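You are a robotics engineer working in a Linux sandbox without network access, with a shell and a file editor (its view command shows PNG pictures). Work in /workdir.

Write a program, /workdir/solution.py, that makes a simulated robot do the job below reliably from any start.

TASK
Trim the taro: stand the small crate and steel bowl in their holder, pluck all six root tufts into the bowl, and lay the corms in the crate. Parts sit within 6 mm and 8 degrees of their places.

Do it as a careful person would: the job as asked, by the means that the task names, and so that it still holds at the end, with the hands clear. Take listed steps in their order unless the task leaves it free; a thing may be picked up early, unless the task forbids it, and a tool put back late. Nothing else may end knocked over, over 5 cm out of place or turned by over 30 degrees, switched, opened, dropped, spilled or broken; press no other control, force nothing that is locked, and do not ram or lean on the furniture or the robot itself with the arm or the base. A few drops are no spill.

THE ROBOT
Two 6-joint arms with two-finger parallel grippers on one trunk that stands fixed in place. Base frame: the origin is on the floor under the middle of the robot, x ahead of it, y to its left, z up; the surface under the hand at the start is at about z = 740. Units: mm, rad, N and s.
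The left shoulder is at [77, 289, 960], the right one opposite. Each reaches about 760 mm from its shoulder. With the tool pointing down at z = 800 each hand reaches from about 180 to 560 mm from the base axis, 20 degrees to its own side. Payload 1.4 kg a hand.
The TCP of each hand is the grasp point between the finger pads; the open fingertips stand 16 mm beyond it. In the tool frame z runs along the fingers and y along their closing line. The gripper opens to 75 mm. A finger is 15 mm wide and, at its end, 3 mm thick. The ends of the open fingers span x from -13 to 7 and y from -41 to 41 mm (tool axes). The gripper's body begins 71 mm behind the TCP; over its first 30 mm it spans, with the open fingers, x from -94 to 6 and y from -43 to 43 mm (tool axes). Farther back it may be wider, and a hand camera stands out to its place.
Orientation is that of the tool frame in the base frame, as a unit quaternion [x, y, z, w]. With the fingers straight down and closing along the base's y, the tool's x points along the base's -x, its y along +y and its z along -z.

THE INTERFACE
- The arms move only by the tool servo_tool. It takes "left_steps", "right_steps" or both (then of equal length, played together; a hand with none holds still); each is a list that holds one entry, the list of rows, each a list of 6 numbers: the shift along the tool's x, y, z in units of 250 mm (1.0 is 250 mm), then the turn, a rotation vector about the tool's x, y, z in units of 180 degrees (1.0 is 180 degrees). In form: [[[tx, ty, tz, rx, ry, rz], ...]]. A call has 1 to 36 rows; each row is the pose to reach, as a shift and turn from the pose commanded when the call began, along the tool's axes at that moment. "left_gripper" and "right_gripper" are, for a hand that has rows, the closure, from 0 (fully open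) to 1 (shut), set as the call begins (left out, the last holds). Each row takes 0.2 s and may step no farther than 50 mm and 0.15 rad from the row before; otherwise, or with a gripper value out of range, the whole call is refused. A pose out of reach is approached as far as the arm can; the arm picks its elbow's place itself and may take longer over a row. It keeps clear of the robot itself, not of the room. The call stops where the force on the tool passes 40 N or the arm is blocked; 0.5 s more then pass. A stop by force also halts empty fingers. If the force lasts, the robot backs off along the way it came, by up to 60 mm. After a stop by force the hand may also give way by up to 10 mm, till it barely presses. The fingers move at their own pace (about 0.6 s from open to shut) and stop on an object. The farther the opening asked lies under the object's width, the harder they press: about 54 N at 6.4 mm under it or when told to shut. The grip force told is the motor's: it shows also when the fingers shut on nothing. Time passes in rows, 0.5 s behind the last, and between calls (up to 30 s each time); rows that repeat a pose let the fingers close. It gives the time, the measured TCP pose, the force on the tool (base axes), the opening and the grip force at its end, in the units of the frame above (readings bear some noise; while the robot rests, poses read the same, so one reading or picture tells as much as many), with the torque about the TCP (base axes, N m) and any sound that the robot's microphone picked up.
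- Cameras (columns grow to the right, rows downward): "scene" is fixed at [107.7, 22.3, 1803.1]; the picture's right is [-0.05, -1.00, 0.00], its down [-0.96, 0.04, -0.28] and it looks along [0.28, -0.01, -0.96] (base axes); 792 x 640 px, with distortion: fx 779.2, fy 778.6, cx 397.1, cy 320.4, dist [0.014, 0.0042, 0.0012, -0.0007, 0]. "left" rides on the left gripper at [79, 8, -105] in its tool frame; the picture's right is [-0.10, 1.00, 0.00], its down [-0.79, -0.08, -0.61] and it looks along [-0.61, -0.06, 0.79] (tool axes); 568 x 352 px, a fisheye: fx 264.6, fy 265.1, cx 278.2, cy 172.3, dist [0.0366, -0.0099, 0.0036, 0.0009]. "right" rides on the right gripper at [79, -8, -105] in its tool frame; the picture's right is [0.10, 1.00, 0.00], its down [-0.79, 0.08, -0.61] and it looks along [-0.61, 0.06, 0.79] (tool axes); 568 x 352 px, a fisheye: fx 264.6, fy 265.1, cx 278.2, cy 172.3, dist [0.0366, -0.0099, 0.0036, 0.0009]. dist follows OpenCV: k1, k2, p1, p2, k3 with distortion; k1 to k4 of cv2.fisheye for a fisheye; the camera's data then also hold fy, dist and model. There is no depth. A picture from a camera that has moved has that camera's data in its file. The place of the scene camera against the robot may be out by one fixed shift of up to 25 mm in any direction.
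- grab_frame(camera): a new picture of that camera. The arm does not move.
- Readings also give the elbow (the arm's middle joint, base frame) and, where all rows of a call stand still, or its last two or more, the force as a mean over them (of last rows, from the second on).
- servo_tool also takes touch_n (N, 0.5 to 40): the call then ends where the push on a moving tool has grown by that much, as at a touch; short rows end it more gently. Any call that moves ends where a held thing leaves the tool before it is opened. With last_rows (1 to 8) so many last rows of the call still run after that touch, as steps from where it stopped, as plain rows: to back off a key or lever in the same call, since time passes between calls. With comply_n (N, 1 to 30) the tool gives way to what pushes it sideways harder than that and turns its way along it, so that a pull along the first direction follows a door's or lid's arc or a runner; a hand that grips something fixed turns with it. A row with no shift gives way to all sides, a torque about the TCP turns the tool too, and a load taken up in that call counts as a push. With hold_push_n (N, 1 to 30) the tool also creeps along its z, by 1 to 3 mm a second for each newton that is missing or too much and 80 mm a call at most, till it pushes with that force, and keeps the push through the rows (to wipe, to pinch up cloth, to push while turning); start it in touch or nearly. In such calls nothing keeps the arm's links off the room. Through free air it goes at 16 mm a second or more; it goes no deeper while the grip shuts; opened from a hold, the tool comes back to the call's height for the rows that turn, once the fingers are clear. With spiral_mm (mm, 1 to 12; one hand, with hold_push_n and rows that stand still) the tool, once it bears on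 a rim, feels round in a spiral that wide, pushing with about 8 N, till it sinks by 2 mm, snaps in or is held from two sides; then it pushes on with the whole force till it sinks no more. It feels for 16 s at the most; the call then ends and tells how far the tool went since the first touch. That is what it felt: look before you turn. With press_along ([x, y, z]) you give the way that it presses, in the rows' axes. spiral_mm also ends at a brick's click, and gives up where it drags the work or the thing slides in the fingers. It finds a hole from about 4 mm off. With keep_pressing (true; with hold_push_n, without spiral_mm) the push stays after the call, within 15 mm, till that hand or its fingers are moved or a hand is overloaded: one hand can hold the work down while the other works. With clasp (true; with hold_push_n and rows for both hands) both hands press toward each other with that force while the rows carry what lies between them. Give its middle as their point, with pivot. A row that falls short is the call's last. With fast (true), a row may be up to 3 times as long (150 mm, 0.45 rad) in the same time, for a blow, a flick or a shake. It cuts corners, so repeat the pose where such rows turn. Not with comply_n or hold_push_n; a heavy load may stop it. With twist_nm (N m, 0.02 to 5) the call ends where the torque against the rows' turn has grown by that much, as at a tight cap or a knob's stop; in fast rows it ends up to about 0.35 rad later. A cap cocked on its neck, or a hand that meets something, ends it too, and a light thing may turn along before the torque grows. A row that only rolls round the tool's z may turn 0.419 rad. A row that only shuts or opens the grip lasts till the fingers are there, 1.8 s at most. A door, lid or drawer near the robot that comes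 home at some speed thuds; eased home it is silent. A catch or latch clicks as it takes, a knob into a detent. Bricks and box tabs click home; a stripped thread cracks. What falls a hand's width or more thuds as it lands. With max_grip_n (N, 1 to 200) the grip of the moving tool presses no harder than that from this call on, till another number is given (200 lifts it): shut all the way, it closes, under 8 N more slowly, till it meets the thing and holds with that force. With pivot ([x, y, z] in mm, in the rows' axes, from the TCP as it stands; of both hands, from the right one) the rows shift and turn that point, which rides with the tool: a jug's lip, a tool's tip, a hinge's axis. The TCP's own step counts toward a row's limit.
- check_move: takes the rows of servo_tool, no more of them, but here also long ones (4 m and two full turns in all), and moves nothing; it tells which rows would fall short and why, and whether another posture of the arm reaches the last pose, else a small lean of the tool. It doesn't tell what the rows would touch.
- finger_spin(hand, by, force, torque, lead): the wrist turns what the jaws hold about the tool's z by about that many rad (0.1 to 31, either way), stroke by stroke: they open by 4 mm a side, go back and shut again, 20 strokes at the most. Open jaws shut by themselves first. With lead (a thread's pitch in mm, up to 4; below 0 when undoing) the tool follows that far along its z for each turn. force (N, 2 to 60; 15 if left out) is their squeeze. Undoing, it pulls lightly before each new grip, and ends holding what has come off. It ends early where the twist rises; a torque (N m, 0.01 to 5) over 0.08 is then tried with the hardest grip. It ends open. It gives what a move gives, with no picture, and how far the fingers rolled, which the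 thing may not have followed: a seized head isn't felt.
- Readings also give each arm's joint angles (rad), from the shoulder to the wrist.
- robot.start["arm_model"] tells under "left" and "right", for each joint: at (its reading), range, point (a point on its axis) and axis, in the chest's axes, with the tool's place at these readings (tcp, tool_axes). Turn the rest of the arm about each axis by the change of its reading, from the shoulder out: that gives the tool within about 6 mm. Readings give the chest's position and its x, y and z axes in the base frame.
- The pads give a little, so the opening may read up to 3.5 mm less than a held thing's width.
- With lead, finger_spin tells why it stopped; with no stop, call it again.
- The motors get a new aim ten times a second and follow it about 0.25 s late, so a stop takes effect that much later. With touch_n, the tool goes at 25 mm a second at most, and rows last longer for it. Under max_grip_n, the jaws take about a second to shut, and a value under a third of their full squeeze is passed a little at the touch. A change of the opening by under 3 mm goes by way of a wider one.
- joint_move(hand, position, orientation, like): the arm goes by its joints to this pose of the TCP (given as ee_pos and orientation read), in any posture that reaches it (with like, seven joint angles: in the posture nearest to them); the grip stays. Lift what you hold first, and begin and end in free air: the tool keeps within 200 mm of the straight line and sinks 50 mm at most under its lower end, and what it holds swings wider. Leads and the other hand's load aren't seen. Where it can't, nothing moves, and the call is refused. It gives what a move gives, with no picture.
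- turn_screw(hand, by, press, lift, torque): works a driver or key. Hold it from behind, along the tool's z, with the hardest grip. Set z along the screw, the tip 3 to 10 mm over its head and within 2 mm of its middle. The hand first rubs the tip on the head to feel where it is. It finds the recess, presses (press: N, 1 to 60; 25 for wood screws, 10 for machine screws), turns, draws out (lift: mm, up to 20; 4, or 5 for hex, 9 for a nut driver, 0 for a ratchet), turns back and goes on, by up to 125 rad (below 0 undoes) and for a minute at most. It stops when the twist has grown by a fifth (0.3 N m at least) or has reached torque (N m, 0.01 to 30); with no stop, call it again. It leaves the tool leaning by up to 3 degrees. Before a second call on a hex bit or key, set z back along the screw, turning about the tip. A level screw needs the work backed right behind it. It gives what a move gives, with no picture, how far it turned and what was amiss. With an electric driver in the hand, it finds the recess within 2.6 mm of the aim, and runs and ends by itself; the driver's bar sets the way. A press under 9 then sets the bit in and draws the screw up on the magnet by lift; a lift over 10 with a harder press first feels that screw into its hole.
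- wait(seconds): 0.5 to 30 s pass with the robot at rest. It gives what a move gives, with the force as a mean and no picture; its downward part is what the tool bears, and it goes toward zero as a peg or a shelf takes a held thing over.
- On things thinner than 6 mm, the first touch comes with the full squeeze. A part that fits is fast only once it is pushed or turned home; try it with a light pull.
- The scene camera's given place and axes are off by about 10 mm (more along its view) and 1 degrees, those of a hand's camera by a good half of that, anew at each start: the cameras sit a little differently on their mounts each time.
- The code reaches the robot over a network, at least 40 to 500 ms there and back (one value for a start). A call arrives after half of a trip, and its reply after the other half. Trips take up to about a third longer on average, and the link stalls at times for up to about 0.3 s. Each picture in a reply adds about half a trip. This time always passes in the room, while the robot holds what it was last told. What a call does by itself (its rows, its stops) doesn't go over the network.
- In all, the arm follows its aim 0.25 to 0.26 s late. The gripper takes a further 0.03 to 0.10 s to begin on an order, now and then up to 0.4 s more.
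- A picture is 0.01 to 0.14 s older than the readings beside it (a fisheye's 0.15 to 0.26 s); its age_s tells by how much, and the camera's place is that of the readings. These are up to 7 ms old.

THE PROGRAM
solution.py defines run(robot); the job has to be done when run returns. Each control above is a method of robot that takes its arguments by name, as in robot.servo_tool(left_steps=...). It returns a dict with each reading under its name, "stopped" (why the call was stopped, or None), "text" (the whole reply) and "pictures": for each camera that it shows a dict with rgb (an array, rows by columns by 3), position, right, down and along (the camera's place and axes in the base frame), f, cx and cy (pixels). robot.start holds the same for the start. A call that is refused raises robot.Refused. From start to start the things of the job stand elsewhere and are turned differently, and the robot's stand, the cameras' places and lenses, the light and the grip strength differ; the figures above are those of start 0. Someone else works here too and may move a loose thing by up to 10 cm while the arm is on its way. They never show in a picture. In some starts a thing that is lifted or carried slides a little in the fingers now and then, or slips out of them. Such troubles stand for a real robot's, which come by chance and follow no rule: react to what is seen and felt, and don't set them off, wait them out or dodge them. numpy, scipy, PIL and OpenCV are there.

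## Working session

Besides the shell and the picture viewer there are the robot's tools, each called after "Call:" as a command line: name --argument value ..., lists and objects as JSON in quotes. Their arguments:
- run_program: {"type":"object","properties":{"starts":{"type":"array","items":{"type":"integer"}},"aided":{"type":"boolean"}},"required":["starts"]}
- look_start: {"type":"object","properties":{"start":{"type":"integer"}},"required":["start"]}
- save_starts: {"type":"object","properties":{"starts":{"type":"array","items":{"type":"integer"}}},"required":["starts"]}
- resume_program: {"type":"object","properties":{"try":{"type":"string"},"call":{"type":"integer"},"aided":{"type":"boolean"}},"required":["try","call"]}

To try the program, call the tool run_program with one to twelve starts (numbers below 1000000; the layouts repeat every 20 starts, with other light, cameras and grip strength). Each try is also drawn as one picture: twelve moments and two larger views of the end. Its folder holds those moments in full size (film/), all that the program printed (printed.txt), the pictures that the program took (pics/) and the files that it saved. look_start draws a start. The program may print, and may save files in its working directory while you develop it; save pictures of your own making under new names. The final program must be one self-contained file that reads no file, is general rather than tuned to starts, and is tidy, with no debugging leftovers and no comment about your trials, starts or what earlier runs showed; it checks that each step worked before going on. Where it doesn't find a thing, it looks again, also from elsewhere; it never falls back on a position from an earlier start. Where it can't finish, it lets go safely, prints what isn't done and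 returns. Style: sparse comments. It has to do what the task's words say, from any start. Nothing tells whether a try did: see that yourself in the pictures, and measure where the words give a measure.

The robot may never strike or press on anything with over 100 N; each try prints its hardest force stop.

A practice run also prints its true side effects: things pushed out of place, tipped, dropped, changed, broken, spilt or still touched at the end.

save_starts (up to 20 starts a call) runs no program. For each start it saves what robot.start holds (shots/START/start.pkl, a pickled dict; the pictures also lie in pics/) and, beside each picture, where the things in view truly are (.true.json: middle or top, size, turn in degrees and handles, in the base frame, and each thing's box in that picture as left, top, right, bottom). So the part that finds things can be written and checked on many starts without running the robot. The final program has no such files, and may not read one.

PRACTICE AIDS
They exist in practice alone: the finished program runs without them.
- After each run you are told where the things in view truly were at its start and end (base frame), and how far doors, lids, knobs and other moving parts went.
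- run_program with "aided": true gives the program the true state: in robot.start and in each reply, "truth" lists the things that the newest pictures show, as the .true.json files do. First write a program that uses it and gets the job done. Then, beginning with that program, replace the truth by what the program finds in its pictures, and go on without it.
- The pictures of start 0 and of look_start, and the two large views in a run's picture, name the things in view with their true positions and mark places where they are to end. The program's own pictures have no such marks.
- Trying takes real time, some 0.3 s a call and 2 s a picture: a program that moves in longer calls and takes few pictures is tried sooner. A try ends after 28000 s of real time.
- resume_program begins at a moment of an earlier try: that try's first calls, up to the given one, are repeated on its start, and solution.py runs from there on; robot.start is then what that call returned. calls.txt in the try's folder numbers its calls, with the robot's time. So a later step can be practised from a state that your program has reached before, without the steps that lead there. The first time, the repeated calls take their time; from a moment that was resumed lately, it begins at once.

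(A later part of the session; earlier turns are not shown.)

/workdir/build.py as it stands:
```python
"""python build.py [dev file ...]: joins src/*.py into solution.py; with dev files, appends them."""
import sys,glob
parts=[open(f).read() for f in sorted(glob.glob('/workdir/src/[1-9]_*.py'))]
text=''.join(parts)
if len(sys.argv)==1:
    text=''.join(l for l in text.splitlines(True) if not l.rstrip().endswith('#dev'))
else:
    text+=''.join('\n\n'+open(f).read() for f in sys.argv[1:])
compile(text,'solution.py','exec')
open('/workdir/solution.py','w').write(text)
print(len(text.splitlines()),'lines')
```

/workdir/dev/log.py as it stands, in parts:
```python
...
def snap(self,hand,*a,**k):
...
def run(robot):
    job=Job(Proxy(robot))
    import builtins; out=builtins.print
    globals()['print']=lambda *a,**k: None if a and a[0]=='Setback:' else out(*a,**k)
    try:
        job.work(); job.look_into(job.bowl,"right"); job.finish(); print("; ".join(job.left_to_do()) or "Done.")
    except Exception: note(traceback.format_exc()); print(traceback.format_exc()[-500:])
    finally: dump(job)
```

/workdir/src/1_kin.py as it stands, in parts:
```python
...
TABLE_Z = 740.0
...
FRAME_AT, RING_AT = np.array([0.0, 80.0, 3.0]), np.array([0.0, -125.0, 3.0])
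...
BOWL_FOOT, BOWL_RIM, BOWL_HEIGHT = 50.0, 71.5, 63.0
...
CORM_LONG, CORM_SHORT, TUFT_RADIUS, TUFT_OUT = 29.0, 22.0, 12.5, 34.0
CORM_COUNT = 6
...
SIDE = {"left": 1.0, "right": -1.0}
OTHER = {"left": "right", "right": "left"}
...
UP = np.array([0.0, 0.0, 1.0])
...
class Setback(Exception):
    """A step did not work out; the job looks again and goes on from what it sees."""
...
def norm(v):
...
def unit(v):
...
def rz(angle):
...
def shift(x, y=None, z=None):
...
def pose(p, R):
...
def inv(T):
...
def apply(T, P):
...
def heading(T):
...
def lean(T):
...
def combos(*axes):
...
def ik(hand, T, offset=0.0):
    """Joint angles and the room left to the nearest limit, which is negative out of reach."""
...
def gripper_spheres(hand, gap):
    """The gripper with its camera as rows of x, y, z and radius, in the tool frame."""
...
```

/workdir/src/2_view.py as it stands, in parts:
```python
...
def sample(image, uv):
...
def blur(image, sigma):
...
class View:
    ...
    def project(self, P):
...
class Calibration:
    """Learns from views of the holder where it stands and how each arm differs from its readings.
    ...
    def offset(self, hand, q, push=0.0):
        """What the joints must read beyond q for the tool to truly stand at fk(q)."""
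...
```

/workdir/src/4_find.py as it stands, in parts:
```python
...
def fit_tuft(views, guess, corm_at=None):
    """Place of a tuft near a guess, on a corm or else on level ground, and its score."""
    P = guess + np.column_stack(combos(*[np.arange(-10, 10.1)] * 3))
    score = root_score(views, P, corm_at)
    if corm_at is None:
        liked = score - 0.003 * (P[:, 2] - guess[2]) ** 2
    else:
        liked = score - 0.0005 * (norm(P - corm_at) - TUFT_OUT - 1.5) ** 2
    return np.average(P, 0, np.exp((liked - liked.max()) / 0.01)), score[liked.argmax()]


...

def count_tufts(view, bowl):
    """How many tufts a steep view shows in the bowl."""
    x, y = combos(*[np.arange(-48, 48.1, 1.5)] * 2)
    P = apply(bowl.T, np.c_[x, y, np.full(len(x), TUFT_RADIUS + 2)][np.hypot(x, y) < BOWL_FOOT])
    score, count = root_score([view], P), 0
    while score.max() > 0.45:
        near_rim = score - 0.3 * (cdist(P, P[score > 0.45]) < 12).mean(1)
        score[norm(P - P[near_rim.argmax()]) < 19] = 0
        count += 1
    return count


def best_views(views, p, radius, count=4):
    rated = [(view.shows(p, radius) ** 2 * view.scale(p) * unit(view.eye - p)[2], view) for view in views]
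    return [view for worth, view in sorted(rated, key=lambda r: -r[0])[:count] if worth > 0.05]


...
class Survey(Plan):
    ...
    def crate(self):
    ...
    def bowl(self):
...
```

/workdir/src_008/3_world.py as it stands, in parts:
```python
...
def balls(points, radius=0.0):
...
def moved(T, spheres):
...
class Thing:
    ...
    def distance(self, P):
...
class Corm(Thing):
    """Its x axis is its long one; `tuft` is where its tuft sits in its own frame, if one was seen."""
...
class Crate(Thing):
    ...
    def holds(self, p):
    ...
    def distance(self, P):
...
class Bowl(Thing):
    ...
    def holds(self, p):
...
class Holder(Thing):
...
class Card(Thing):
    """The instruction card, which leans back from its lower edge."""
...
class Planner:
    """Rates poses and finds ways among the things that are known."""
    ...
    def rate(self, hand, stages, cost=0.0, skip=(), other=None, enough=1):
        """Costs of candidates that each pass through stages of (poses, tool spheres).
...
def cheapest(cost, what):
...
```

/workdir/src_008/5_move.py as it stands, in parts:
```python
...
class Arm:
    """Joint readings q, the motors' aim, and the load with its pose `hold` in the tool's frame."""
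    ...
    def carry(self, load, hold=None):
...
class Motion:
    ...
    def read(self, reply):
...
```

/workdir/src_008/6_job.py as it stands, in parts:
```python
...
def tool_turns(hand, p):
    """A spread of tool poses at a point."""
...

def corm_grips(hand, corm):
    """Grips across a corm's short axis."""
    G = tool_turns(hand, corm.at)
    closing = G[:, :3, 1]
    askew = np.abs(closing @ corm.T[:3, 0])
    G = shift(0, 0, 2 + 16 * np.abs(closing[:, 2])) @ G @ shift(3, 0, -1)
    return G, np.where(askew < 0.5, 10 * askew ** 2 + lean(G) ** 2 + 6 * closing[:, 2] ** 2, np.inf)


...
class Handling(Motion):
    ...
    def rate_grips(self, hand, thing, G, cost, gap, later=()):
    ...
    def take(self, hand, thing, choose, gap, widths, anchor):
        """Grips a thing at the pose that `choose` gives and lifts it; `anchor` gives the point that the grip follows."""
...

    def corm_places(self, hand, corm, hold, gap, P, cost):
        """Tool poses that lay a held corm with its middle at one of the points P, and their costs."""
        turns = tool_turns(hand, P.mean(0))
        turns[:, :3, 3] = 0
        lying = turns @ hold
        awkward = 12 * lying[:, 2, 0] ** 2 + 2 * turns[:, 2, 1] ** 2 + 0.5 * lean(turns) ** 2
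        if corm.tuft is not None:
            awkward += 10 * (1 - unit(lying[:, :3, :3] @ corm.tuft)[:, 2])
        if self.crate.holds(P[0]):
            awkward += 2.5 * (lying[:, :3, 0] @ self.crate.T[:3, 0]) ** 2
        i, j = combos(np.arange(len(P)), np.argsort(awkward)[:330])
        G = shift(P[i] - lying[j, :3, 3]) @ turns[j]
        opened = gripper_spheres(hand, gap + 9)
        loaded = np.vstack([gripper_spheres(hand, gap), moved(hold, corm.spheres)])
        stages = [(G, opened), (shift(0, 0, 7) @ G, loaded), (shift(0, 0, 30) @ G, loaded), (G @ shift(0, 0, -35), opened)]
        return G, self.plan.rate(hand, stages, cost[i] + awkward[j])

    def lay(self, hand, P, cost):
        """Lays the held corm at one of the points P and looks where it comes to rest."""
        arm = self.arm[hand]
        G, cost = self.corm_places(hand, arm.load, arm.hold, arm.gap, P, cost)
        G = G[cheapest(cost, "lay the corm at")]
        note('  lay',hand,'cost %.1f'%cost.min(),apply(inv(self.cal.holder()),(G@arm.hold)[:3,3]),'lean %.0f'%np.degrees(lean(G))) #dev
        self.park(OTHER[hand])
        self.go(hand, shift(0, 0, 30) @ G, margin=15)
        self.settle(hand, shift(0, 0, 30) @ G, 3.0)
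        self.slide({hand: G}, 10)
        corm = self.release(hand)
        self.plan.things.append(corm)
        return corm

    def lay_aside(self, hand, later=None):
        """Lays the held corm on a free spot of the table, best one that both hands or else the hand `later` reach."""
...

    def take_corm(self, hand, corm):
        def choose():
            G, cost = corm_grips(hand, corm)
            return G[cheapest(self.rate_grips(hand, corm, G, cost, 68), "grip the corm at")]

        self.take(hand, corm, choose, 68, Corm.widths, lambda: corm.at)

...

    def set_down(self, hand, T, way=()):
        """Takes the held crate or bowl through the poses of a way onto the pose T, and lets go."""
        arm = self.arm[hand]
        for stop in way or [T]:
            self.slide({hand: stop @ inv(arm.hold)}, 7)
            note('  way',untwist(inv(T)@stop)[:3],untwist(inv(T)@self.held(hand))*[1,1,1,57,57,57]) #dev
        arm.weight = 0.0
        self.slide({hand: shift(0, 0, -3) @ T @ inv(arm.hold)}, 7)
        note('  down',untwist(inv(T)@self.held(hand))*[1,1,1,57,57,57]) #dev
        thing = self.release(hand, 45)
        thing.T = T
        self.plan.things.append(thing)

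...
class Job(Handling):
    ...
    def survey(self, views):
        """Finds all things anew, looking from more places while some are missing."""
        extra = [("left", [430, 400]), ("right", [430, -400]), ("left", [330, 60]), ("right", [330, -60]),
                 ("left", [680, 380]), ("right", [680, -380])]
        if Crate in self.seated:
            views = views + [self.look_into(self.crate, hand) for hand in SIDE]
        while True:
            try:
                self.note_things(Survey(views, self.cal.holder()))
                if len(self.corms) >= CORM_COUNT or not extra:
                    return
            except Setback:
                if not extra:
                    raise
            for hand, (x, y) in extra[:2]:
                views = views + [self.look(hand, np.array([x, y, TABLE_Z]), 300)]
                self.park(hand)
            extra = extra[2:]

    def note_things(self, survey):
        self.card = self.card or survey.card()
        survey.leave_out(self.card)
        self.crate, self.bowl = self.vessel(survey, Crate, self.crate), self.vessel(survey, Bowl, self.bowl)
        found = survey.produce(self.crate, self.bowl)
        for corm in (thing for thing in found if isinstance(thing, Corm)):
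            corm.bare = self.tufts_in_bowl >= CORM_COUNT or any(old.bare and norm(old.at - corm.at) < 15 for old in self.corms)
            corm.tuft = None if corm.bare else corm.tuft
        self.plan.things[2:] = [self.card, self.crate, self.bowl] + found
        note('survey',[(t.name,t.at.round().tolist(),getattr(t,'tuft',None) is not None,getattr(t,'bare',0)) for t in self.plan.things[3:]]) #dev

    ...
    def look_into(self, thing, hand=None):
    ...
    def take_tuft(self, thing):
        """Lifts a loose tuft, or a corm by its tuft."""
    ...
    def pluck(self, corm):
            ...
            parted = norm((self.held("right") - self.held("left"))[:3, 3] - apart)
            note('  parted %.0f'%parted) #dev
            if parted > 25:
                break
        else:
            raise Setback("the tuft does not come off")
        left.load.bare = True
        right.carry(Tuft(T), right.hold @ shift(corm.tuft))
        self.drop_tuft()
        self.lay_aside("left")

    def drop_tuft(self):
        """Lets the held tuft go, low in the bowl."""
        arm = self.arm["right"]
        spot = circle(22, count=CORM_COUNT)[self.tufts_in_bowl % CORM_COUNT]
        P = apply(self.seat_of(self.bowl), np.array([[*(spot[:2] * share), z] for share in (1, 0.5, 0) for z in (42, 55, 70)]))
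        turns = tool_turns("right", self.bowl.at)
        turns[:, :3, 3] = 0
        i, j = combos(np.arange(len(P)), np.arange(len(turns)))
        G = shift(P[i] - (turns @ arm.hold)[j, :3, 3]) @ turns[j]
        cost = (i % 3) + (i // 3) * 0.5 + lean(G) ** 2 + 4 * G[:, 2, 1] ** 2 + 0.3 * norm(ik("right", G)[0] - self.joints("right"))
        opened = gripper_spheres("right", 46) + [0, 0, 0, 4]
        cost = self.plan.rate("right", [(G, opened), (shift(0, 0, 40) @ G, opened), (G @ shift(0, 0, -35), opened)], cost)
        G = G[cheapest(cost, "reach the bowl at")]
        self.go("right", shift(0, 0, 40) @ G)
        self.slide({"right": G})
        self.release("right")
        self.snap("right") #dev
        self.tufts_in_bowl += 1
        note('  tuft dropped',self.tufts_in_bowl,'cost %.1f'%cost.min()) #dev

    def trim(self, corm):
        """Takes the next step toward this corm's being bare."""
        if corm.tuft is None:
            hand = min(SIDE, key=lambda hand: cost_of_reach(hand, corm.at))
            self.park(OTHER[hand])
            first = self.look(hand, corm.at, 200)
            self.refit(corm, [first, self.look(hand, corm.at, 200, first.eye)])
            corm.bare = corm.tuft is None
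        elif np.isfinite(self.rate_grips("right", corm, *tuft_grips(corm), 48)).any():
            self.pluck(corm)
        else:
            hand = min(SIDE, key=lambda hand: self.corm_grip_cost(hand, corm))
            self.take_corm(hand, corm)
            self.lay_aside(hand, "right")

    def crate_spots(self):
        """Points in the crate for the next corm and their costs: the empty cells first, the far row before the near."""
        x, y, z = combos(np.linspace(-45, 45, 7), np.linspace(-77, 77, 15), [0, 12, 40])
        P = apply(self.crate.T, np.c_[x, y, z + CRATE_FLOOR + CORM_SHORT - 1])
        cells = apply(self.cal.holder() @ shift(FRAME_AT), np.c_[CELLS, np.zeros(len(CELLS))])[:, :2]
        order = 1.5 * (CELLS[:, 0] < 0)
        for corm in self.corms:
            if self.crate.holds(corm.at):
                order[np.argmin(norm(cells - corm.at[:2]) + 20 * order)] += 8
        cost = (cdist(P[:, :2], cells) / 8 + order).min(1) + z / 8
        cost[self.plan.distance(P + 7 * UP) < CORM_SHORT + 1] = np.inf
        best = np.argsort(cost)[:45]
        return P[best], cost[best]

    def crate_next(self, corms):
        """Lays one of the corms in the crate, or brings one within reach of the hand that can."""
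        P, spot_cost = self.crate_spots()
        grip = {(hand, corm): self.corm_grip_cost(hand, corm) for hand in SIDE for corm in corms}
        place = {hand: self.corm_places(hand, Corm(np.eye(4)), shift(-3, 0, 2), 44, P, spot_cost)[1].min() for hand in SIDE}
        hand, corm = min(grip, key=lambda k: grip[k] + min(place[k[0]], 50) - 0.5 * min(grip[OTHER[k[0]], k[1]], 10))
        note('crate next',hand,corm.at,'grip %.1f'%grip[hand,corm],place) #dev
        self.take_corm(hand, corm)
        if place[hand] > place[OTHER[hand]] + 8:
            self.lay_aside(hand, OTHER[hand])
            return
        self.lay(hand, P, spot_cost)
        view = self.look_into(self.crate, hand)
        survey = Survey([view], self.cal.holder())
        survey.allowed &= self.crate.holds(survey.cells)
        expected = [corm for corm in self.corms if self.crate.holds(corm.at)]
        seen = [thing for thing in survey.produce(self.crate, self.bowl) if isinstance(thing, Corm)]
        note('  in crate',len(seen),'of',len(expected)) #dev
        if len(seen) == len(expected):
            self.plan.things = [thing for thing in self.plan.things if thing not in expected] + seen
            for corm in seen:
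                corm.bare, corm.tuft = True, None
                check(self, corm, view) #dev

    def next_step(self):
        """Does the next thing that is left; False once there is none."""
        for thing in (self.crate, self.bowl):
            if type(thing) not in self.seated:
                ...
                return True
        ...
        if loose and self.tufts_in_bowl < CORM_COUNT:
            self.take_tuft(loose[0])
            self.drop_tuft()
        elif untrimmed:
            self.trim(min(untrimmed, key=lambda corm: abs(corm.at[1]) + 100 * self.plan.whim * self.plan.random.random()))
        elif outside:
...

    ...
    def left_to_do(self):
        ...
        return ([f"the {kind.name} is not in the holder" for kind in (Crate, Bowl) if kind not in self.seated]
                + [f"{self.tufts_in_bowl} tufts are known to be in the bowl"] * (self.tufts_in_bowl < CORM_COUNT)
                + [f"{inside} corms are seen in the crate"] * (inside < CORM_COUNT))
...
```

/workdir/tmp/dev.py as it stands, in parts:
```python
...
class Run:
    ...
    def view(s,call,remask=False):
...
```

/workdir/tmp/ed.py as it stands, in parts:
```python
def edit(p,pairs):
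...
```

```bash
cd /workdir; cat > tmp/e1.py <<'E'
exec(open('/workdir/tmp/ed.py').read())
edit('src/4_find.py',[(("def count_tufts","def best_views"),'''def count_tufts(view, bowl):
    """The fewest tufts that cover the roots that a steep view shows in the bowl."""
    x, y = combos(*[np.arange(-60, 60.1, 1.5)] * 2)
    P = np.c_[x, y, np.full(len(x), TUFT_RADIUS + 2)][np.hypot(x, y) < BOWL_FOOT + 10]
    roots = P[sample(blur(view.roots, 1.5), view.project(apply(bowl.T, P))) > 0.4].astype(np.float32)
    count, uncovered = 0, len(roots)
    while uncovered > 70 and count < CORM_COUNT:
        count += 1
        centres = cv2.kmeans(roots, count, None, (cv2.TERM_CRITERIA_MAX_ITER, 30, 0), 8, cv2.KMEANS_PP_CENTERS)[2]
        uncovered = (cdist(roots, centres).min(1) > TUFT_RADIUS + 4.5).sum()
    return count


'''),("TUFT_OUT - 1.5) ** 2","TUFT_OUT - 1) ** 2")])
edit('src/6_job.py',[
('''def corm_grips(hand, corm):
    """Grips across a corm's short axis."""''','''def corm_grips(hand, corm, up):
    """Grips across a corm's short axis, best with the vertical as `up` in the tool's frame."""'''),
("10 * askew ** 2 + lean(G) ** 2 + 6","10 * askew ** 2 + 3 * norm(G[:, 2, :3] - up) ** 2 + 6"),
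(("    def corm_places","        G = G[cheapest(cost, \"lay the corm at\")]"),'''    def corm_places(self, hand, P, cost):
        """Tool poses that lay the held corm, or else a ball of its size, with its middle at one of the points P, and their costs."""
        arm, turns = self.arm[hand], tool_turns(hand, P.mean(0))
        turns[:, :3, 3] = 0
        turns = turns[np.abs(turns[:, 2, 1]) < 0.5]
        awkward = 2 * turns[:, 2, 1] ** 2 + 0.5 * lean(turns) ** 2
        hold, gap, load = shift(-3, 0, 2), 2 * CORM_SHORT, balls(np.zeros(3), CORM_SHORT + 3)
        if arm.load:
            hold, gap, load = arm.hold, arm.gap, arm.load.spheres
            lying = (turns @ hold)[:, :3, :3]
            awkward += 8 * lying[:, 2, 0] ** 2 + 1.5 * self.crate.holds(P[0]) * (lying[:, :, 0] @ self.crate.T[:3, 0]) ** 2
            if arm.load.tuft is not None:
                awkward += 10 * (1 - unit(lying @ arm.load.tuft)[:, 2])
        i, j = combos(np.arange(len(P)), np.arange(len(turns)))
        G = shift(P[i] - (turns @ hold)[j, :3, 3]) @ turns[j]
        reached = ik(hand, G, self.plan.offset[hand])[1] > 0
        reached[0] = True
        G, cost = G[reached], (cost[i] + awkward[j])[reached]
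        opened, loaded = gripper_spheres(hand, gap + 9), np.vstack([gripper_spheres(hand, gap), moved(hold, load)])
        stages = [(G, opened), (shift(0, 0, 7) @ G, loaded), (shift(0, 0, 30) @ G, loaded), (G @ shift(0, 0, -35), opened)]
        return G, self.plan.rate(hand, stages, cost)

    def lay(self, hand, P, cost):
        """Lays the held corm at one of the points P."""
        arm = self.arm[hand] #dev
        G, cost = self.corm_places(hand, P, cost)
'''),
(("    def take_corm","    def set_down"),'''    def take_corm(self, hand, corm, up=-UP):
        def choose():
            G, cost = corm_grips(hand, corm, up)
            return G[cheapest(self.rate_grips(hand, corm, G, cost, 68), "grip the corm at")]

        self.take(hand, corm, choose, 68, Corm.widths, lambda: corm.at)

    def corm_grip_cost(self, hand, corm):
        return self.rate_grips(hand, corm, *corm_grips(hand, corm, -UP), 68).min()

'''),
('''            views = views + [self.look_into(self.crate, hand) for hand in SIDE]
''','''            views = views + [self.look_into(self.crate, hand) for hand in SIDE]
        if Bowl in self.seated:
            views = views + [self.look_into(self.bowl, "right")]
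            self.tufts_in_bowl = count_tufts(views[-1], self.bowl)
'''),
(("            corm.bare = self.tufts_in_bowl >= CORM","        self.plan.things[2:]"),'''            for old in self.corms:
                if old.tuft is None and norm(old.at - corm.at) < 15:
                    corm.tuft, corm.bare = None, old.bare
            corm.bare |= corm.tuft is None and self.tufts_in_bowl == CORM_COUNT
'''),
('''        self.drop_tuft()
        self.lay_aside("left")
''','''        self.drop_tuft()
        self.lay_aside("left")
        self.check_bowl()
'''),
('''        self.snap("right") #dev
        self.tufts_in_bowl += 1
        note('  tuft dropped',self.tufts_in_bowl,'cost %.1f'%cost.min()) #dev
''','''        note('  tuft dropped',self.tufts_in_bowl+1,'cost %.1f'%cost.min()) #dev

    def check_bowl(self):
        """Raises a Setback unless the bowl holds a tuft more than before."""
        before, self.tufts_in_bowl = self.tufts_in_bowl, count_tufts(self.look_into(self.bowl, "right"), self.bowl)
        note('  in bowl',self.tufts_in_bowl,'after',before) #dev
        if self.tufts_in_bowl <= before:
            raise Setback("the tuft is not seen in the bowl")
'''),
("np.linspace(-77, 77, 15), [0, 12, 40])","np.linspace(-77, 77, 15), [0, 7, 14, 24, 40])"),
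('''        cost = (cdist(P[:, :2], cells) / 8 + order).min(1) + z / 8
        cost[self.plan.distance(P + 7 * UP) < CORM_SHORT + 1] = np.inf
        best = np.argsort(cost)[:45]
''','''        cost = (cdist(P[:, :2], cells) / 8 + order).min(1) + z / 4
        cost += 10 * (self.plan.distance(P + np.outer(7 - z, UP)) < CORM_SHORT + 1)
        free = np.flatnonzero(self.plan.distance(P + 7 * UP) >= CORM_SHORT + 1)
        best = free[np.argsort(cost[free])[:220]]
'''),
(("        place = {hand: self.corm_places","        hand, corm = min(grip"),'''        place, up = {}, {}
        for hand in SIDE:
            G, cost = self.corm_places(hand, P, spot_cost)
            place[hand], up[hand] = cost.min(), G[cost.argmin(), 2, :3]
        cheapest(list(place.values()), "lay a corm in the crate")
'''),
('''        self.take_corm(hand, corm)
        if place[hand] > place[OTHER[hand]] + 8:
            self.lay_aside(hand, OTHER[hand])
            return
''','''        if place[hand] > place[OTHER[hand]] + 8:
            self.take_corm(hand, corm)
            self.lay_aside(hand, OTHER[hand])
            return
        self.take_corm(hand, corm, up[hand])
'''),
('''            self.take_tuft(loose[0])
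            self.drop_tuft()
''','''            self.take_tuft(loose[0])
            self.drop_tuft()
            self.check_bowl()
'''),
("tufts are known to be in the bowl","tufts are seen in the bowl"),
])
edit('dev/log.py',[('job.look_into(job.bowl,"right"); ','')])
E
python tmp/e1.py
cat > tmp/fill.py <<'E'
exec(open('/workdir/tmp/dev.py').read())
note=lambda *a:None
def job_at(hx,hy):
    j=Job.__new__(Job); j.plan=plan=Planner(); plan.floor=TABLE_Z; H=shift(hx,hy,TABLE_Z)
    j.cal=Calibration(); j.cal.holder_guess=H; j.arm={h:Arm(h) for h in SIDE}
    j.crate=Crate(H@shift(FRAME_AT)); j.bowl=Bowl(H@shift(RING_AT)); plan.things+=[Holder(H),Card(H@shift(100,0,0),600),j.crate,j.bowl]
    return j
for hx,hy in ((620,-70),(620,-120),(570,-70),(570,30),(520,-170),(420,30),(620,30),(620,-170)):
    j=job_at(hx,hy); print('holder',hx,hy)
    for n in range(6):
        t=time.time(); P,sc=j.crate_spots(); res={}
        for h in SIDE:
            G,c=j.corm_places(h,P,sc); res[h]=(c.min(),G[c.argmin()])
        h=min(res,key=lambda h:res[h][0]); G=res[h][1]
        # held level, long axis across the closing line
        x=unit(np.cross(G[:3,1],UP)); C=pose(apply(G,[-3,0,2]),np.column_stack([x,np.cross(UP,x),UP]))
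        j.arm[h].gap=44; j.arm[h].carry(Corm(C),inv(G)@C); G,c=j.corm_places(h,P,sc); C=G[c.argmin()]@j.arm[h].hold; j.arm[h].carry(None)
        p=apply(inv(j.crate.T),C[:3,3])
        print('  ',h[0],'est %.1f %.1f real %.1f'%(res['left'][0],res['right'][0],c.min()),(p-[0,0,26]).round(),'lean %.0f'%np.degrees(lean(G[c.argmin()])),'%.1fs'%(time.time()-t))
        j.plan.things.append(Corm(shift(*C[:2,3],769)@rz(heading(C))))
E
python tmp/fill.py
```

```text
holder 620 -70
   l est 6.6 7.4 real 6.9 [30. 11.  7.] lean 52 2.1s
   r est 10.6 7.5 real 8.9 [ 30. -55.   7.] lean 52 2.8s
   l est 11.1 12.5 real 11.8 [-15.  55.   0.] lean 34 4.1s
   l est 11.9 12.3 real 13.4 [-30.   0.  14.] lean 34 3.9s
   l est 14.5 14.6 real 15.9 [-30. -66.  24.] lean 43 2.9s
   l est 24.8 29.0 real 29.0 [-30.  66.  40.] lean 43 1.8s
holder 620 -120
   r est 7.3 5.0 real 6.7 [30.  0.  7.] lean 52 2.0s
   r est 11.0 8.2 real 8.9 [ 15. -55.   0.] lean 43 3.1s
   r est 10.3 7.6 real 9.0 [15. 66.  7.] lean 52 2.7s
   r est 13.5 9.5 real 13.3 [-30. -11.   7.] lean 26 3.9s
   r est 20.8 20.4 real 28.9 [-30. -66.  40.] lean 34 4.8s
   l est 20.9 21.2 real 28.9 [-30.  66.  40.] lean 34 3.2s
holder 570 -70
   l est 4.4 4.5 real 5.0 [30.  0.  7.] lean 43 1.6s
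   l est 6.5 6.9 real 7.9 [30. 66.  7.] lean 26 2.5s
   l est 6.9 6.9 real 9.1 [-30.   0.   0.] lean 26 2.9s
   r est 9.1 6.9 real 8.3 [ 30. -66.  14.] lean 26 3.0s
   l est 9.9 11.2 real 11.8 [-30.  66.   7.] lean 34 4.1s
   l est 11.4 11.4 real 12.7 [-30. -66.  14.] lean 34 3.4s
holder 570 30
   l est 3.8 9.3 real 4.3 [30.  0.  7.] lean 34 2.3s
   l est 4.9 12.6 real 6.2 [30. 66.  7.] lean 17 3.0s
   l est 5.0 12.2 real 6.3 [ 30. -66.   7.] lean 34 3.0s
   l est 7.0 11.2 real 8.2 [-30.   0.   0.] lean 17 3.4s
   l est 7.3 15.5 real 8.9 [-30.  66.   7.] lean 26 3.7s
   l est 8.3 14.7 real 9.7 [-30. -66.   7.] lean 26 3.2s
holder 520 -170
   r est 4.8 4.6 real 3.8 [30.  0.  7.] lean 26 2.1s
   r est 6.9 4.9 real 5.9 [ 30. -66.   7.] lean 9 2.8s
   r est 6.8 4.5 real 5.7 [30. 66.  7.] lean 34 2.5s
   r est 8.2 5.7 real 6.7 [-30.   0.   0.] lean 9 3.3s
   r est 10.9 7.4 real 7.9 [-30. -66.   7.] lean 9 3.8s
   r est 11.7 6.4 real 8.3 [-30.  66.   7.] lean 17 3.0s
holder 420 30
   l est 4.3 4.8 real 4.0 [30.  0.  7.] lean 17 2.6s
   r est 5.0 4.6 real 6.0 [ 30. -66.   7.] lean 17 2.6s
   l est 5.0 6.2 real 5.1 [30. 66.  7.] lean 9 3.2s
   l est 5.0 7.3 real 5.8 [-30.   0.   0.] lean 0 3.4s
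   r est 6.8 6.8 real 8.1 [-30. -66.   7.] lean 17 3.5s
   l est 6.3 7.9 real 7.1 [-30.  66.   0.] lean 9 2.9s
holder 620 30
   l est 4.3 13.0 real 5.3 [30.  0.  7.] lean 43 1.8s
   l est 7.1 inf real 8.2 [30. 66. 14.] lean 26 2.9s
   l est 6.3 18.5 real 7.8 [ 30. -66.   7.] lean 43 3.1s
   l est 6.2 16.2 real 8.7 [-30.   0.   7.] lean 26 3.3s
   l est 10.9 16.4 real 12.9 [-30.  55.   7.] lean 26 3.7s
   l est 10.6 16.2 real 12.7 [-30. -66.  14.] lean 34 2.7s
holder 620 -170
   r est 12.1 4.6 real 6.0 [30.  0.  7.] lean 43 2.1s
   r est 12.8 6.6 real 8.1 [30. 66.  7.] lean 43 2.8s
   r est 13.8 7.1 real 8.5 [ 30. -66.   7.] lean 52 3.2s
   r est 14.5 7.2 real 11.1 [-30.   0.   7.] lean 26 3.7s
   r est 15.9 11.1 real 13.9 [-30.  66.  14.] lean 34 3.0s
   r est 17.6 11.5 real 14.0 [-30. -66.  14.] lean 26 2.7s
```

```bash
cd /workdir; sed -i 's|cost = (cdist(P\[:, :2\], cells) / 8 + order).min(1) + z / 4|cost = (cdist(P[:, :2], cells) / 4 + order).min(1) + z / 4|' src/6_job.py; sed -i 's/for hx,hy in (.*:/for hx,hy in ((620,-70),(620,-120),(620,-20),(620,-95)):/' tmp/fill.py; python tmp/fill.py; sed -i 's/order = 1.5 \* (CELLS\[:, 0\] < 0)/order = 1.5 * (CELLS[:, 0] < 0) + 4 * (CELLS[:, 1] == 0)/' src/6_job.py;  python tmp/fill.py
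```

```text
holder 620 -70
   l est 6.0 7.1 real 6.9 [30.  0. 14.] lean 52 1.3s
   l est 8.3 10.9 real 9.7 [30. 66. 14.] lean 34 2.3s
   l est 11.2 11.9 real 12.7 [ 30. -66.  14.] lean 52 3.2s
   l est 11.5 11.9 real 12.9 [-30.   0.  14.] lean 34 3.5s
   l est 14.5 15.2 real 15.9 [-30. -66.  24.] lean 43 4.6s
   l est 14.3 15.2 real 15.8 [-30.  66.  14.] lean 26 3.1s
holder 620 -120
   r est 8.0 5.2 real 6.8 [30.  0.  7.] lean 52 1.6s
   r est 12.4 7.8 real 9.1 [ 30. -66.  14.] lean 34 2.6s
   r est 12.0 9.1 real 10.6 [30. 66. 14.] lean 52 3.2s
   r est 15.1 9.6 real 13.6 [-30.   0.  14.] lean 34 4.0s
   r est 17.0 12.8 real 14.7 [-30. -66.  14.] lean 26 3.1s
   r est 16.6 12.8 real 14.5 [-30.  66.  24.] lean 43 2.0s
holder 620 -20
   l est 4.9 9.5 real 6.2 [30.  0.  7.] lean 43 1.2s
   l est 7.6 15.3 real 8.9 [30. 66. 14.] lean 34 2.2s
   l est 8.0 15.2 real 9.9 [-30.   0.   7.] lean 26 2.9s
   l est 9.0 14.7 real 10.4 [ 30. -66.  14.] lean 52 2.8s
   l est 11.9 16.4 real 14.3 [-30. -66.  14.] lean 34 3.3s
   l est 12.9 16.7 real 14.3 [-30.  66.  14.] lean 26 2.6s
holder 620 -95
   r est 7.2 5.8 real 7.5 [30.  0.  7.] lean 52 1.5s
   r est 11.4 8.2 real 9.5 [ 30. -66.  14.] lean 34 2.3s
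   r est 11.6 9.9 real 11.4 [30. 66. 14.] lean 52 2.2s
   r est 12.1 11.4 real 13.9 [-30.   0.  14.] lean 34 3.5s
   r est 15.0 14.3 real 15.7 [-30.  66.  24.] lean 43 3.5s
   r est 15.3 14.0 real 15.4 [-30. -66.  14.] lean 26 2.8s
holder 620 -70
   l est 8.0 8.8 real 9.4 [30. 55.  7.] lean 52 2.1s
   r est 10.0 8.2 real 9.6 [ 30. -55.   7.] lean 52 2.2s
   l est 12.2 14.9 real 12.1 [30.  0. 14.] lean 52 3.6s
   l est 14.7 14.8 real 14.8 [-30. -66.  24.] lean 52 4.7s
   l est 14.4 14.5 real 15.9 [-30.  66.  14.] lean 26 3.8s
   l est 15.2 15.9 real 16.8 [-30.   0.  24.] lean 34 2.7s
holder 620 -120
   r est 10.9 7.3 real 8.8 [ 30. -55.   7.] lean 52 2.2s
   r est 9.9 9.0 real 10.5 [30. 66. 14.] lean 52 2.4s
   r est 14.9 11.9 real 13.0 [30.  0.  0.] lean 52 3.6s
   r est 14.7 12.0 real 14.6 [-30. -66.  14.] lean 26 4.3s
   r est 15.4 12.8 real 14.0 [-30.  66.  24.] lean 43 3.0s
   r est 18.3 13.7 real 16.6 [-30.   0.  24.] lean 34 2.2s
holder 620 -20
   l est 7.3 12.9 real 8.9 [30. 55.  7.] lean 52 2.6s
   l est 8.6 12.1 real 10.0 [ 30. -66.  14.] lean 52 2.7s
   l est 11.8 16.1 real 11.8 [30.  0. 14.] lean 52 3.8s
   l est 11.9 16.1 real 14.3 [-30. -66.  14.] lean 34 4.3s
   l est 11.4 16.7 real 14.5 [-30.  66.  14.] lean 26 3.3s
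   l est 11.7 19.0 real 13.6 [-30.   0.   7.] lean 26 2.1s
holder 620 -95
   r est 9.1 7.8 real 9.2 [ 30. -55.   7.] lean 52 1.8s
   l est 8.4 9.7 real 9.9 [30. 55.  7.] lean 52 2.2s
   l est 13.7 14.0 real 12.9 [30.  0. 14.] lean 52 3.6s
   r est 14.7 13.9 real 16.4 [-30.  66.  24.] lean 43 4.0s
   r est 14.8 14.0 real 15.5 [-30. -66.  14.] lean 26 3.3s
   r est 16.1 15.1 real 16.7 [-30.   0.  24.] lean 34 2.7s
```

```bash
cd /workdir; sed -i 's/order = 1.5 \* (CELLS\[:, 0\] < 0) + 4 \* (CELLS\[:, 1\] == 0)/order = 1.5 * (CELLS[:, 0] < 0)/' src/6_job.py; python build.py dev/log.py; cat dev/fake.py | head -50
```

```text
1979 lines
"""Offline smoke test: a robot that follows its aims exactly and shows black pictures."""
import pickle,numpy as np
from scipy.spatial.transform import Rotation as Ro
class Fake:
    class Refused(Exception): pass
    def __init__(s,n=0):
        s.start=pickle.load(open(f'/workdir/shots/{n}/start.pkl','rb')); s.T={}; s.gap={}; s.t=0
        for h in('left','right'):
            T=np.eye(4); T[:3,3]=s.start[h+'_ee_pos']; T[:3,:3]=Ro.from_quat(s.start[h+'_orientation']).as_matrix(); s.T[h]=T; s.gap[h]=75.
    def rep(s):
        r={'stopped':None,'text':'','time':s.t}
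        for h,T in s.T.items(): r.update({h+'_ee_pos':T[:3,3].tolist(),h+'_orientation':Ro.from_matrix(T[:3,:3]).as_quat().tolist(),h+'_finger_gap':s.gap[h],h+'_finger_force':0,h+'_ft_force':[0,0,0]})
        return r
    def servo_tool(s,**kw):
        for h in s.T:
            if h+'_steps' in kw:
                rows=np.array(kw[h+'_steps'][0]); assert len(rows)<=36; last=np.eye(4)
                for r in rows:
                    D=np.eye(4); D[:3,3]=r[:3]*250; D[:3,:3]=Ro.from_rotvec(r[3:]*np.pi).as_matrix(); E=np.linalg.inv(last)@D; last=D
                    assert np.linalg.norm(E[:3,3])<=50 and Ro.from_matrix(E[:3,:3]).magnitude()<=.15,(E,)
                s.T[h]=s.T[h]@D
                if h+'_gripper' in kw: s.gap[h]=75*(1-kw[h+'_gripper'])
        s.t+=.2*len(rows)+.7
        return s.rep()
    def wait(s,seconds): s.t+=seconds; return s.rep()
    def grab_frame(s,camera): return {'stopped':None,'text':'','pictures':{camera:s.start['pictures'][camera]},'truth':s.start.get('truth')}
```

Call:
run_program --starts '[6,8,4,12,13,14,15,16,17,18,19,25]' --aided true

```text
start 6: the simulator could not run this start; take another

start 8: the program ran to its end; ended at 2845 s after 959 calls; force stops 3, the hardest at 42 N; side effects: none; picture: runs/009_start8/film.png
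truly, at the start (base frame, mm): small crate middle [585.0, 366.0, 777.0], turned 47.0 degrees; steel bowl middle [753.0, -477.0, 771.0], turned 50.0 degrees; taro corm middle [519.0, 164.0, 761.0], turned 27.0 degrees; root tuft middle [513.0, 173.0, 796.0], turned 27.0 degrees; taro corm middle [427.0, 54.0, 760.0], turned 15.0 degrees; root tuft middle [429.0, 43.0, 791.0], turned 15.0 degrees; taro corm middle [450.0, -28.0, 759.0], turned 2.0 degrees; root tuft middle [449.0, -27.0, 793.0], turned 2.0 degrees; taro corm middle [454.0, -218.0, 758.0], turned -8.0 degrees; root tuft middle [446.0, -229.0, 786.0], turned -8.0 degrees; taro corm middle [536.0, -338.0, 760.0], turned -108.0 degrees; root tuft middle [533.0, -333.0, 794.0], turned -108.0 degrees; taro corm middle [433.0, -315.0, 759.0], turned 19.0 degrees; root tuft middle [428.0, -302.0, 789.0], turned 19.0 degrees
truly, at the end (base frame, mm): small crate middle [618.0, 11.0, 781.0], turned -90.0 degrees; steel bowl middle [618.0, -195.0, 775.0], turned 49.0 degrees; taro corm middle [575.0, 66.0, 771.0], turned 30.0 degrees; root tuft middle [585.0, -179.0, 761.0], turned 56.0 degrees; taro corm middle [652.0, 59.0, 769.0], turned -6.0 degrees; root tuft middle [637.0, -166.0, 760.0], turned 35.0 degrees; taro corm middle [571.0, -59.0, 768.0], turned -50.0 degrees; root tuft middle [651.0, -213.0, 761.0], turned -85.0 degrees; taro corm middle [668.0, -11.0, 769.0], turned 37.0 degrees; root tuft middle [623.0, -187.0, 760.0], turned -51.0 degrees; taro corm middle [645.0, -59.0, 770.0], turned -117.0 degrees; root tuft middle [622.0, -216.0, 760.0], turned -104.0 degrees; taro corm middle [597.0, 15.0, 768.0], turned 10.0 degrees; root tuft middle [584.0, -205.0, 760.0], turned 178.0 degrees
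Done.

start 4: the simulator could not run this start; take another

start 12: the program ran to its end; ended at 2806 s after 1007 calls; force stops 8, the hardest at 43 N; side effects: none; picture: runs/009_start12/film.png
truly, at the start (base frame, mm): small crate middle [481.0, 358.0, 777.0], turned 42.0 degrees; steel bowl middle [432.0, -458.0, 771.0], turned 22.0 degrees; taro corm middle [500.0, 162.0, 761.0], turned 24.0 degrees; root tuft middle [494.0, 172.0, 796.0], turned 24.0 degrees; taro corm middle [377.0, 54.0, 760.0], turned 15.0 degrees; root tuft middle [379.0, 43.0, 791.0], turned 15.0 degrees; taro corm middle [400.0, -28.0, 759.0], turned 2.0 degrees; root tuft middle [399.0, -27.0, 793.0], turned 2.0 degrees; taro corm middle [403.0, -119.0, 758.0], turned -48.0 degrees; root tuft middle [389.0, -122.0, 786.0], turned -48.0 degrees; taro corm middle [541.0, -292.0, 760.0], turned 136.0 degrees; root tuft middle [547.0, -292.0, 794.0], turned 136.0 degrees; taro corm middle [435.0, -308.0, 759.0], turned 0.0 degrees; root tuft middle [435.0, -294.0, 789.0], turned 0.0 degrees
truly, at the end (base frame, mm): small crate middle [570.0, 13.0, 781.0], turned -90.0 degrees; steel bowl middle [569.0, -194.0, 775.0], turned 92.0 degrees; taro corm middle [604.0, 70.0, 771.0], turned 103.0 degrees; root tuft middle [577.0, -204.0, 760.0], turned 59.0 degrees; taro corm middle [577.0, -56.0, 769.0], turned 86.0 degrees; root tuft middle [578.0, -159.0, 760.0], turned 29.0 degrees; taro corm middle [542.0, 87.0, 768.0], turned 15.0 degrees; root tuft middle [605.0, -203.0, 761.0], turned -20.0 degrees; taro corm middle [541.0, 10.0, 766.0], turned -131.0 degrees; root tuft middle [542.0, -175.0, 760.0], turned -111.0 degrees; taro corm middle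 [580.0, -288.0, 762.0], turned 127.0 degrees; root tuft middle [533.0, -198.0, 760.0], turned -83.0 degrees; taro corm middle [603.0, 19.0, 768.0], turned -1.0 degrees; root tuft middle [592.0, -180.0, 761.0], turned -85.0 degrees
5 corms are seen in the crate

start 13: the simulator could not run this start; take another

start 14: the program ran to its end; ended at 1278 s after 425 calls; force stops 0; side effects: none; picture: runs/009_start14/film.png
truly, at the start (base frame, mm): small crate middle [485.0, 322.0, 777.0], turned -167.0 degrees; steel bowl middle [554.0, -432.0, 771.0], turned -7.0 degrees; taro corm middle [473.0, 150.0, 761.0], turned -4.0 degrees; root tuft middle [473.0, 161.0, 796.0], turned -4.0 degrees; taro corm middle [377.0, 54.0, 760.0], turned 15.0 degrees; root tuft middle [379.0, 43.0, 791.0], turned 15.0 degrees; taro corm middle [400.0, -28.0, 759.0], turned 2.0 degrees; root tuft middle [399.0, -27.0, 793.0], turned 2.0 degrees; taro corm middle [350.0, -104.0, 758.0], turned -24.0 degrees; root tuft middle [339.0, -112.0, 786.0], turned -24.0 degrees; taro corm middle [503.0, -301.0, 760.0], turned 33.0 degrees; root tuft middle [503.0, -307.0, 794.0], turned 33.0 degrees; taro corm middle [396.0, -284.0, 759.0], turned 52.0 degrees; root tuft middle [385.0, -275.0, 789.0], turned 52.0 degrees
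truly, at the end (base frame, mm): small crate middle [569.0, 11.0, 781.0], turned 90.0 degrees; steel bowl middle [568.0, -194.0, 775.0], turned 30.0 degrees; taro corm middle [530.0, -52.0, 770.0], turned 2.0 degrees; root tuft middle [536.0, -191.0, 761.0], turned 15.0 degrees; taro corm middle [544.0, 7.0, 769.0], turned 14.0 degrees; root tuft middle [583.0, -159.0, 763.0], turned 49.0 degrees; taro corm middle [532.0, 82.0, 768.0], turned 7.0 degrees; root tuft middle [603.0, -188.0, 761.0], turned -7.0 degrees; taro corm middle [603.0, -62.0, 768.0], turned -141.0 degrees; root tuft middle [570.0, -193.0, 760.0], turned -36.0 degrees; taro corm middle [602.0, 8.0, 769.0], turned -65.0 degrees; root tuft middle [598.0, -216.0, 760.0], turned 165.0 degrees; taro corm middle [605.0, 78.0, 768.0], turned 74.0 degrees; root tuft middle [552.0, -216.0, 760.0], turned -27.0 degrees
Done.

start 15: the program ran to its end; ended at 1340 s after 493 calls; force stops 1, the hardest at 40 N; side effects: none; picture: runs/009_start15/film.png
truly, at the start (base frame, mm): small crate middle [449.0, 298.0, 777.0], turned 81.0 degrees; steel bowl middle [476.0, -452.0, 771.0], turned 99.0 degrees; taro corm middle [263.0, 157.0, 761.0], turned -5.0 degrees; root tuft middle [263.0, 168.0, 796.0], turned -5.0 degrees; taro corm middle [277.0, 54.0, 760.0], turned 15.0 degrees; root tuft middle [279.0, 43.0, 791.0], turned 15.0 degrees; taro corm middle [300.0, -28.0, 759.0], turned 2.0 degrees; root tuft middle [299.0, -27.0, 793.0], turned 2.0 degrees; taro corm middle [348.0, -166.0, 758.0], turned -33.0 degrees; root tuft middle [336.0, -172.0, 786.0], turned -33.0 degrees; taro corm middle [295.0, -402.0, 760.0], turned 63.0 degrees; root tuft middle [297.0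, -408.0, 794.0], turned 63.0 degrees; taro corm middle [405.0, -296.0, 759.0], turned -1.0 degrees; root tuft middle [405.0, -281.0, 789.0], turned -1.0 degrees; leaflet middle [713.0, -186.0, 873.0], turned -85.0 degrees
truly, at the end (base frame, mm): small crate middle [470.0, 13.0, 781.0], turned 90.0 degrees; steel bowl middle [470.0, -195.0, 775.0], turned 131.0 degrees; taro corm middle [499.0, 78.0, 769.0], turned 75.0 degrees; root tuft middle [444.0, -202.0, 760.0], turned 37.0 degrees; taro corm middle [506.0, -53.0, 769.0], turned 78.0 degrees; root tuft middle [488.0, -175.0, 760.0], turned 4.0 degrees; taro corm middle [439.0, -49.0, 768.0], turned -87.0 degrees; root tuft middle [508.0, -192.0, 761.0], turned -12.0 degrees; taro corm middle [449.0, 78.0, 767.0], turned 116.0 degrees; root tuft middle [465.0, -188.0, 759.0], turned -52.0 degrees; taro corm middle [505.0, 20.0, 769.0], turned -81.0 degrees; root tuft middle [487.0, -207.0, 759.0], turned 173.0 degrees; taro corm middle [440.0, 17.0, 768.0], turned -89.0 degrees; root tuft middle [477.0, -232.0, 760.0], turned 110.0 degrees
Done.

start 16: the program ran to its end; ended at 1286 s after 430 calls; force stops 0; side effects: none; picture: runs/009_start16/film.png
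truly, at the start (base frame, mm): small crate middle [510.0, 470.0, 777.0], turned -8.0 degrees; steel bowl middle [485.0, -331.0, 771.0], turned -168.0 degrees; taro corm middle [462.0, 268.0, 761.0], turned -41.0 degrees; root tuft middle [469.0, 277.0, 796.0], turned -41.0 degrees; taro corm middle [377.0, 154.0, 760.0], turned 15.0 degrees; root tuft middle [379.0, 143.0, 791.0], turned 15.0 degrees; taro corm middle [400.0, 72.0, 759.0], turned 2.0 degrees; root tuft middle [399.0, 73.0, 793.0], turned 2.0 degrees; taro corm middle [438.0, -18.0, 758.0], turned -21.0 degrees; root tuft middle [427.0, -27.0, 786.0], turned -21.0 degrees; taro corm middle [374.0, -94.0, 760.0], turned 2.0 degrees; root tuft middle [371.0, -98.0, 794.0], turned 2.0 degrees; taro corm middle [401.0, -183.0, 759.0], turned 33.0 degrees; root tuft middle [393.0, -171.0, 789.0], turned 33.0 degrees
truly, at the end (base frame, mm): small crate middle [566.0, 107.0, 781.0], turned -90.0 degrees; steel bowl middle [570.0, -95.0, 775.0], turned 157.0 degrees; taro corm middle [610.0, 41.0, 771.0], turned 83.0 degrees; root tuft middle [562.0, -110.0, 760.0], turned -108.0 degrees; taro corm middle [609.0, 170.0, 769.0], turned 96.0 degrees; root tuft middle [534.0, -104.0, 760.0], turned -174.0 degrees; taro corm middle [540.0, 107.0, 769.0], turned -12.0 degrees; root tuft middle [589.0, -65.0, 761.0], turned 21.0 degrees; taro corm middle [541.0, 183.0, 768.0], turned 9.0 degrees; root tuft middle [606.0, -88.0, 760.0], turned -144.0 degrees; taro corm middle [597.0, 115.0, 769.0], turned -59.0 degrees; root tuft middle [565.0, -78.0, 760.0], turned -3.0 degrees; taro corm middle [535.0, 41.0, 768.0], turned 175.0 degrees; root tuft middle [601.0, -113.0, 761.0], turned 128.0 degrees
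Done.

start 17: the program ran to its end; ended at 4980 s after 1923 calls; force stops 38, the hardest at 56 N; side effects: none; picture: runs/009_start17/film.png
truly, at the start (base frame, mm): small crate middle [668.0, 341.0, 777.0], turned -180.0 degrees; steel bowl middle [562.0, -443.0, 771.0], turned -164.0 degrees; taro corm middle [422.0, 152.0, 761.0], turned -40.0 degrees; root tuft middle [428.0, 161.0, 796.0], turned -40.0 degrees; taro corm middle [427.0, 54.0, 760.0], turned 15.0 degrees; root tuft middle [429.0, 43.0, 791.0], turned 15.0 degrees; taro corm middle [450.0, -28.0, 759.0], turned 2.0 degrees; root tuft middle [449.0, -27.0, 793.0], turned 2.0 degrees; taro corm middle [458.0, -198.0, 758.0], turned 0.0 degrees; root tuft middle [451.0, -210.0, 786.0], turned 0.0 degrees; taro corm middle [554.0, -291.0, 760.0], turned 15.0 degrees; root tuft middle [552.0, -299.0, 793.0], turned 15.0 degrees; taro corm middle [414.0, -318.0, 759.0], turned 5.0 degrees; root tuft middle [413.0, -304.0, 789.0], turned 5.0 degrees
truly, at the end (base frame, mm): small crate middle [620.0, 12.0, 781.0], turned 89.0 degrees; steel bowl middle [620.0, -196.0, 775.0], turned -125.0 degrees; taro corm middle [648.0, 23.0, 770.0], turned -73.0 degrees; root tuft middle [651.0, -190.0, 760.0], turned -141.0 degrees; taro corm middle [450.0, 97.0, 760.0], turned 35.0 degrees; root tuft middle [605.0, -161.0, 761.0], turned 114.0 degrees; taro corm middle [442.0, -36.0, 759.0], turned 0.0 degrees; root tuft middle [635.0, -230.0, 761.0], turned -175.0 degrees; taro corm middle [490.0, 36.0, 759.0], turned 143.0 degrees; root tuft middle [587.0, -195.0, 760.0], turned -96.0 degrees; taro corm middle [567.0, -292.0, 760.0], turned 16.0 degrees; root tuft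 middle [615.0, -203.0, 760.0], turned 20.0 degrees; taro corm middle [411.0, -298.0, 759.0], turned -9.0 degrees; root tuft middle [635.0, -204.0, 774.0], turned -27.0 degrees
5 tufts are seen in the bowl; 1 corms are seen in the crate

start 18: the program ran to its end; ended at 1245 s after 421 calls; force stops 0; side effects: none; picture: runs/009_start18/film.png
truly, at the start (base frame, mm): small crate middle [457.0, 263.0, 777.0], turned -132.0 degrees; steel bowl middle [488.0, -427.0, 771.0], turned 89.0 degrees; taro corm middle [318.0, 55.0, 761.0], turned 2.0 degrees; root tuft middle [316.0, 66.0, 796.0], turned 2.0 degrees; taro corm middle [327.0, -46.0, 760.0], turned 15.0 degrees; root tuft middle [329.0, -57.0, 791.0], turned 15.0 degrees; taro corm middle [350.0, -128.0, 759.0], turned 2.0 degrees; root tuft middle [349.0, -127.0, 793.0], turned 2.0 degrees; taro corm middle [309.0, -258.0, 758.0], turned -17.0 degrees; root tuft middle [298.0, -267.0, 786.0], turned -17.0 degrees; taro corm middle [349.0, -522.0, 760.0], turned 38.0 degrees; root tuft middle [349.0, -527.0, 794.0], turned 38.0 degrees; taro corm middle [312.0, -416.0, 759.0], turned 36.0 degrees; root tuft middle [304.0, -405.0, 789.0], turned 36.0 degrees
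truly, at the end (base frame, mm): small crate middle [521.0, -91.0, 781.0], turned -90.0 degrees; steel bowl middle [518.0, -295.0, 775.0], turned 102.0 degrees; taro corm middle [550.0, -31.0, 771.0], turned 69.0 degrees; root tuft middle [540.0, -315.0, 760.0], turned -74.0 degrees; taro corm middle [486.0, -27.0, 769.0], turned 19.0 degrees; root tuft middle [553.0, -291.0, 760.0], turned 9.0 degrees; taro corm middle [550.0, -163.0, 768.0], turned 118.0 degrees; root tuft middle [526.0, -291.0, 763.0], turned -81.0 degrees; taro corm middle [472.0, -150.0, 768.0], turned 17.0 degrees; root tuft middle [486.0, -295.0, 760.0], turned -82.0 degrees; taro corm middle [496.0, -94.0, 769.0], turned 7.0 degrees; root tuft middle [516.0, -334.0, 760.0], turned -60.0 degrees; taro corm middle [560.0, -94.0, 768.0], turned 27.0 degrees; root tuft middle [509.0, -309.0, 761.0], turned 78.0 degrees
5 corms are seen in the crate

start 19: the simulator could not run this start; take another

start 25: the simulator could not run this start; take another
```

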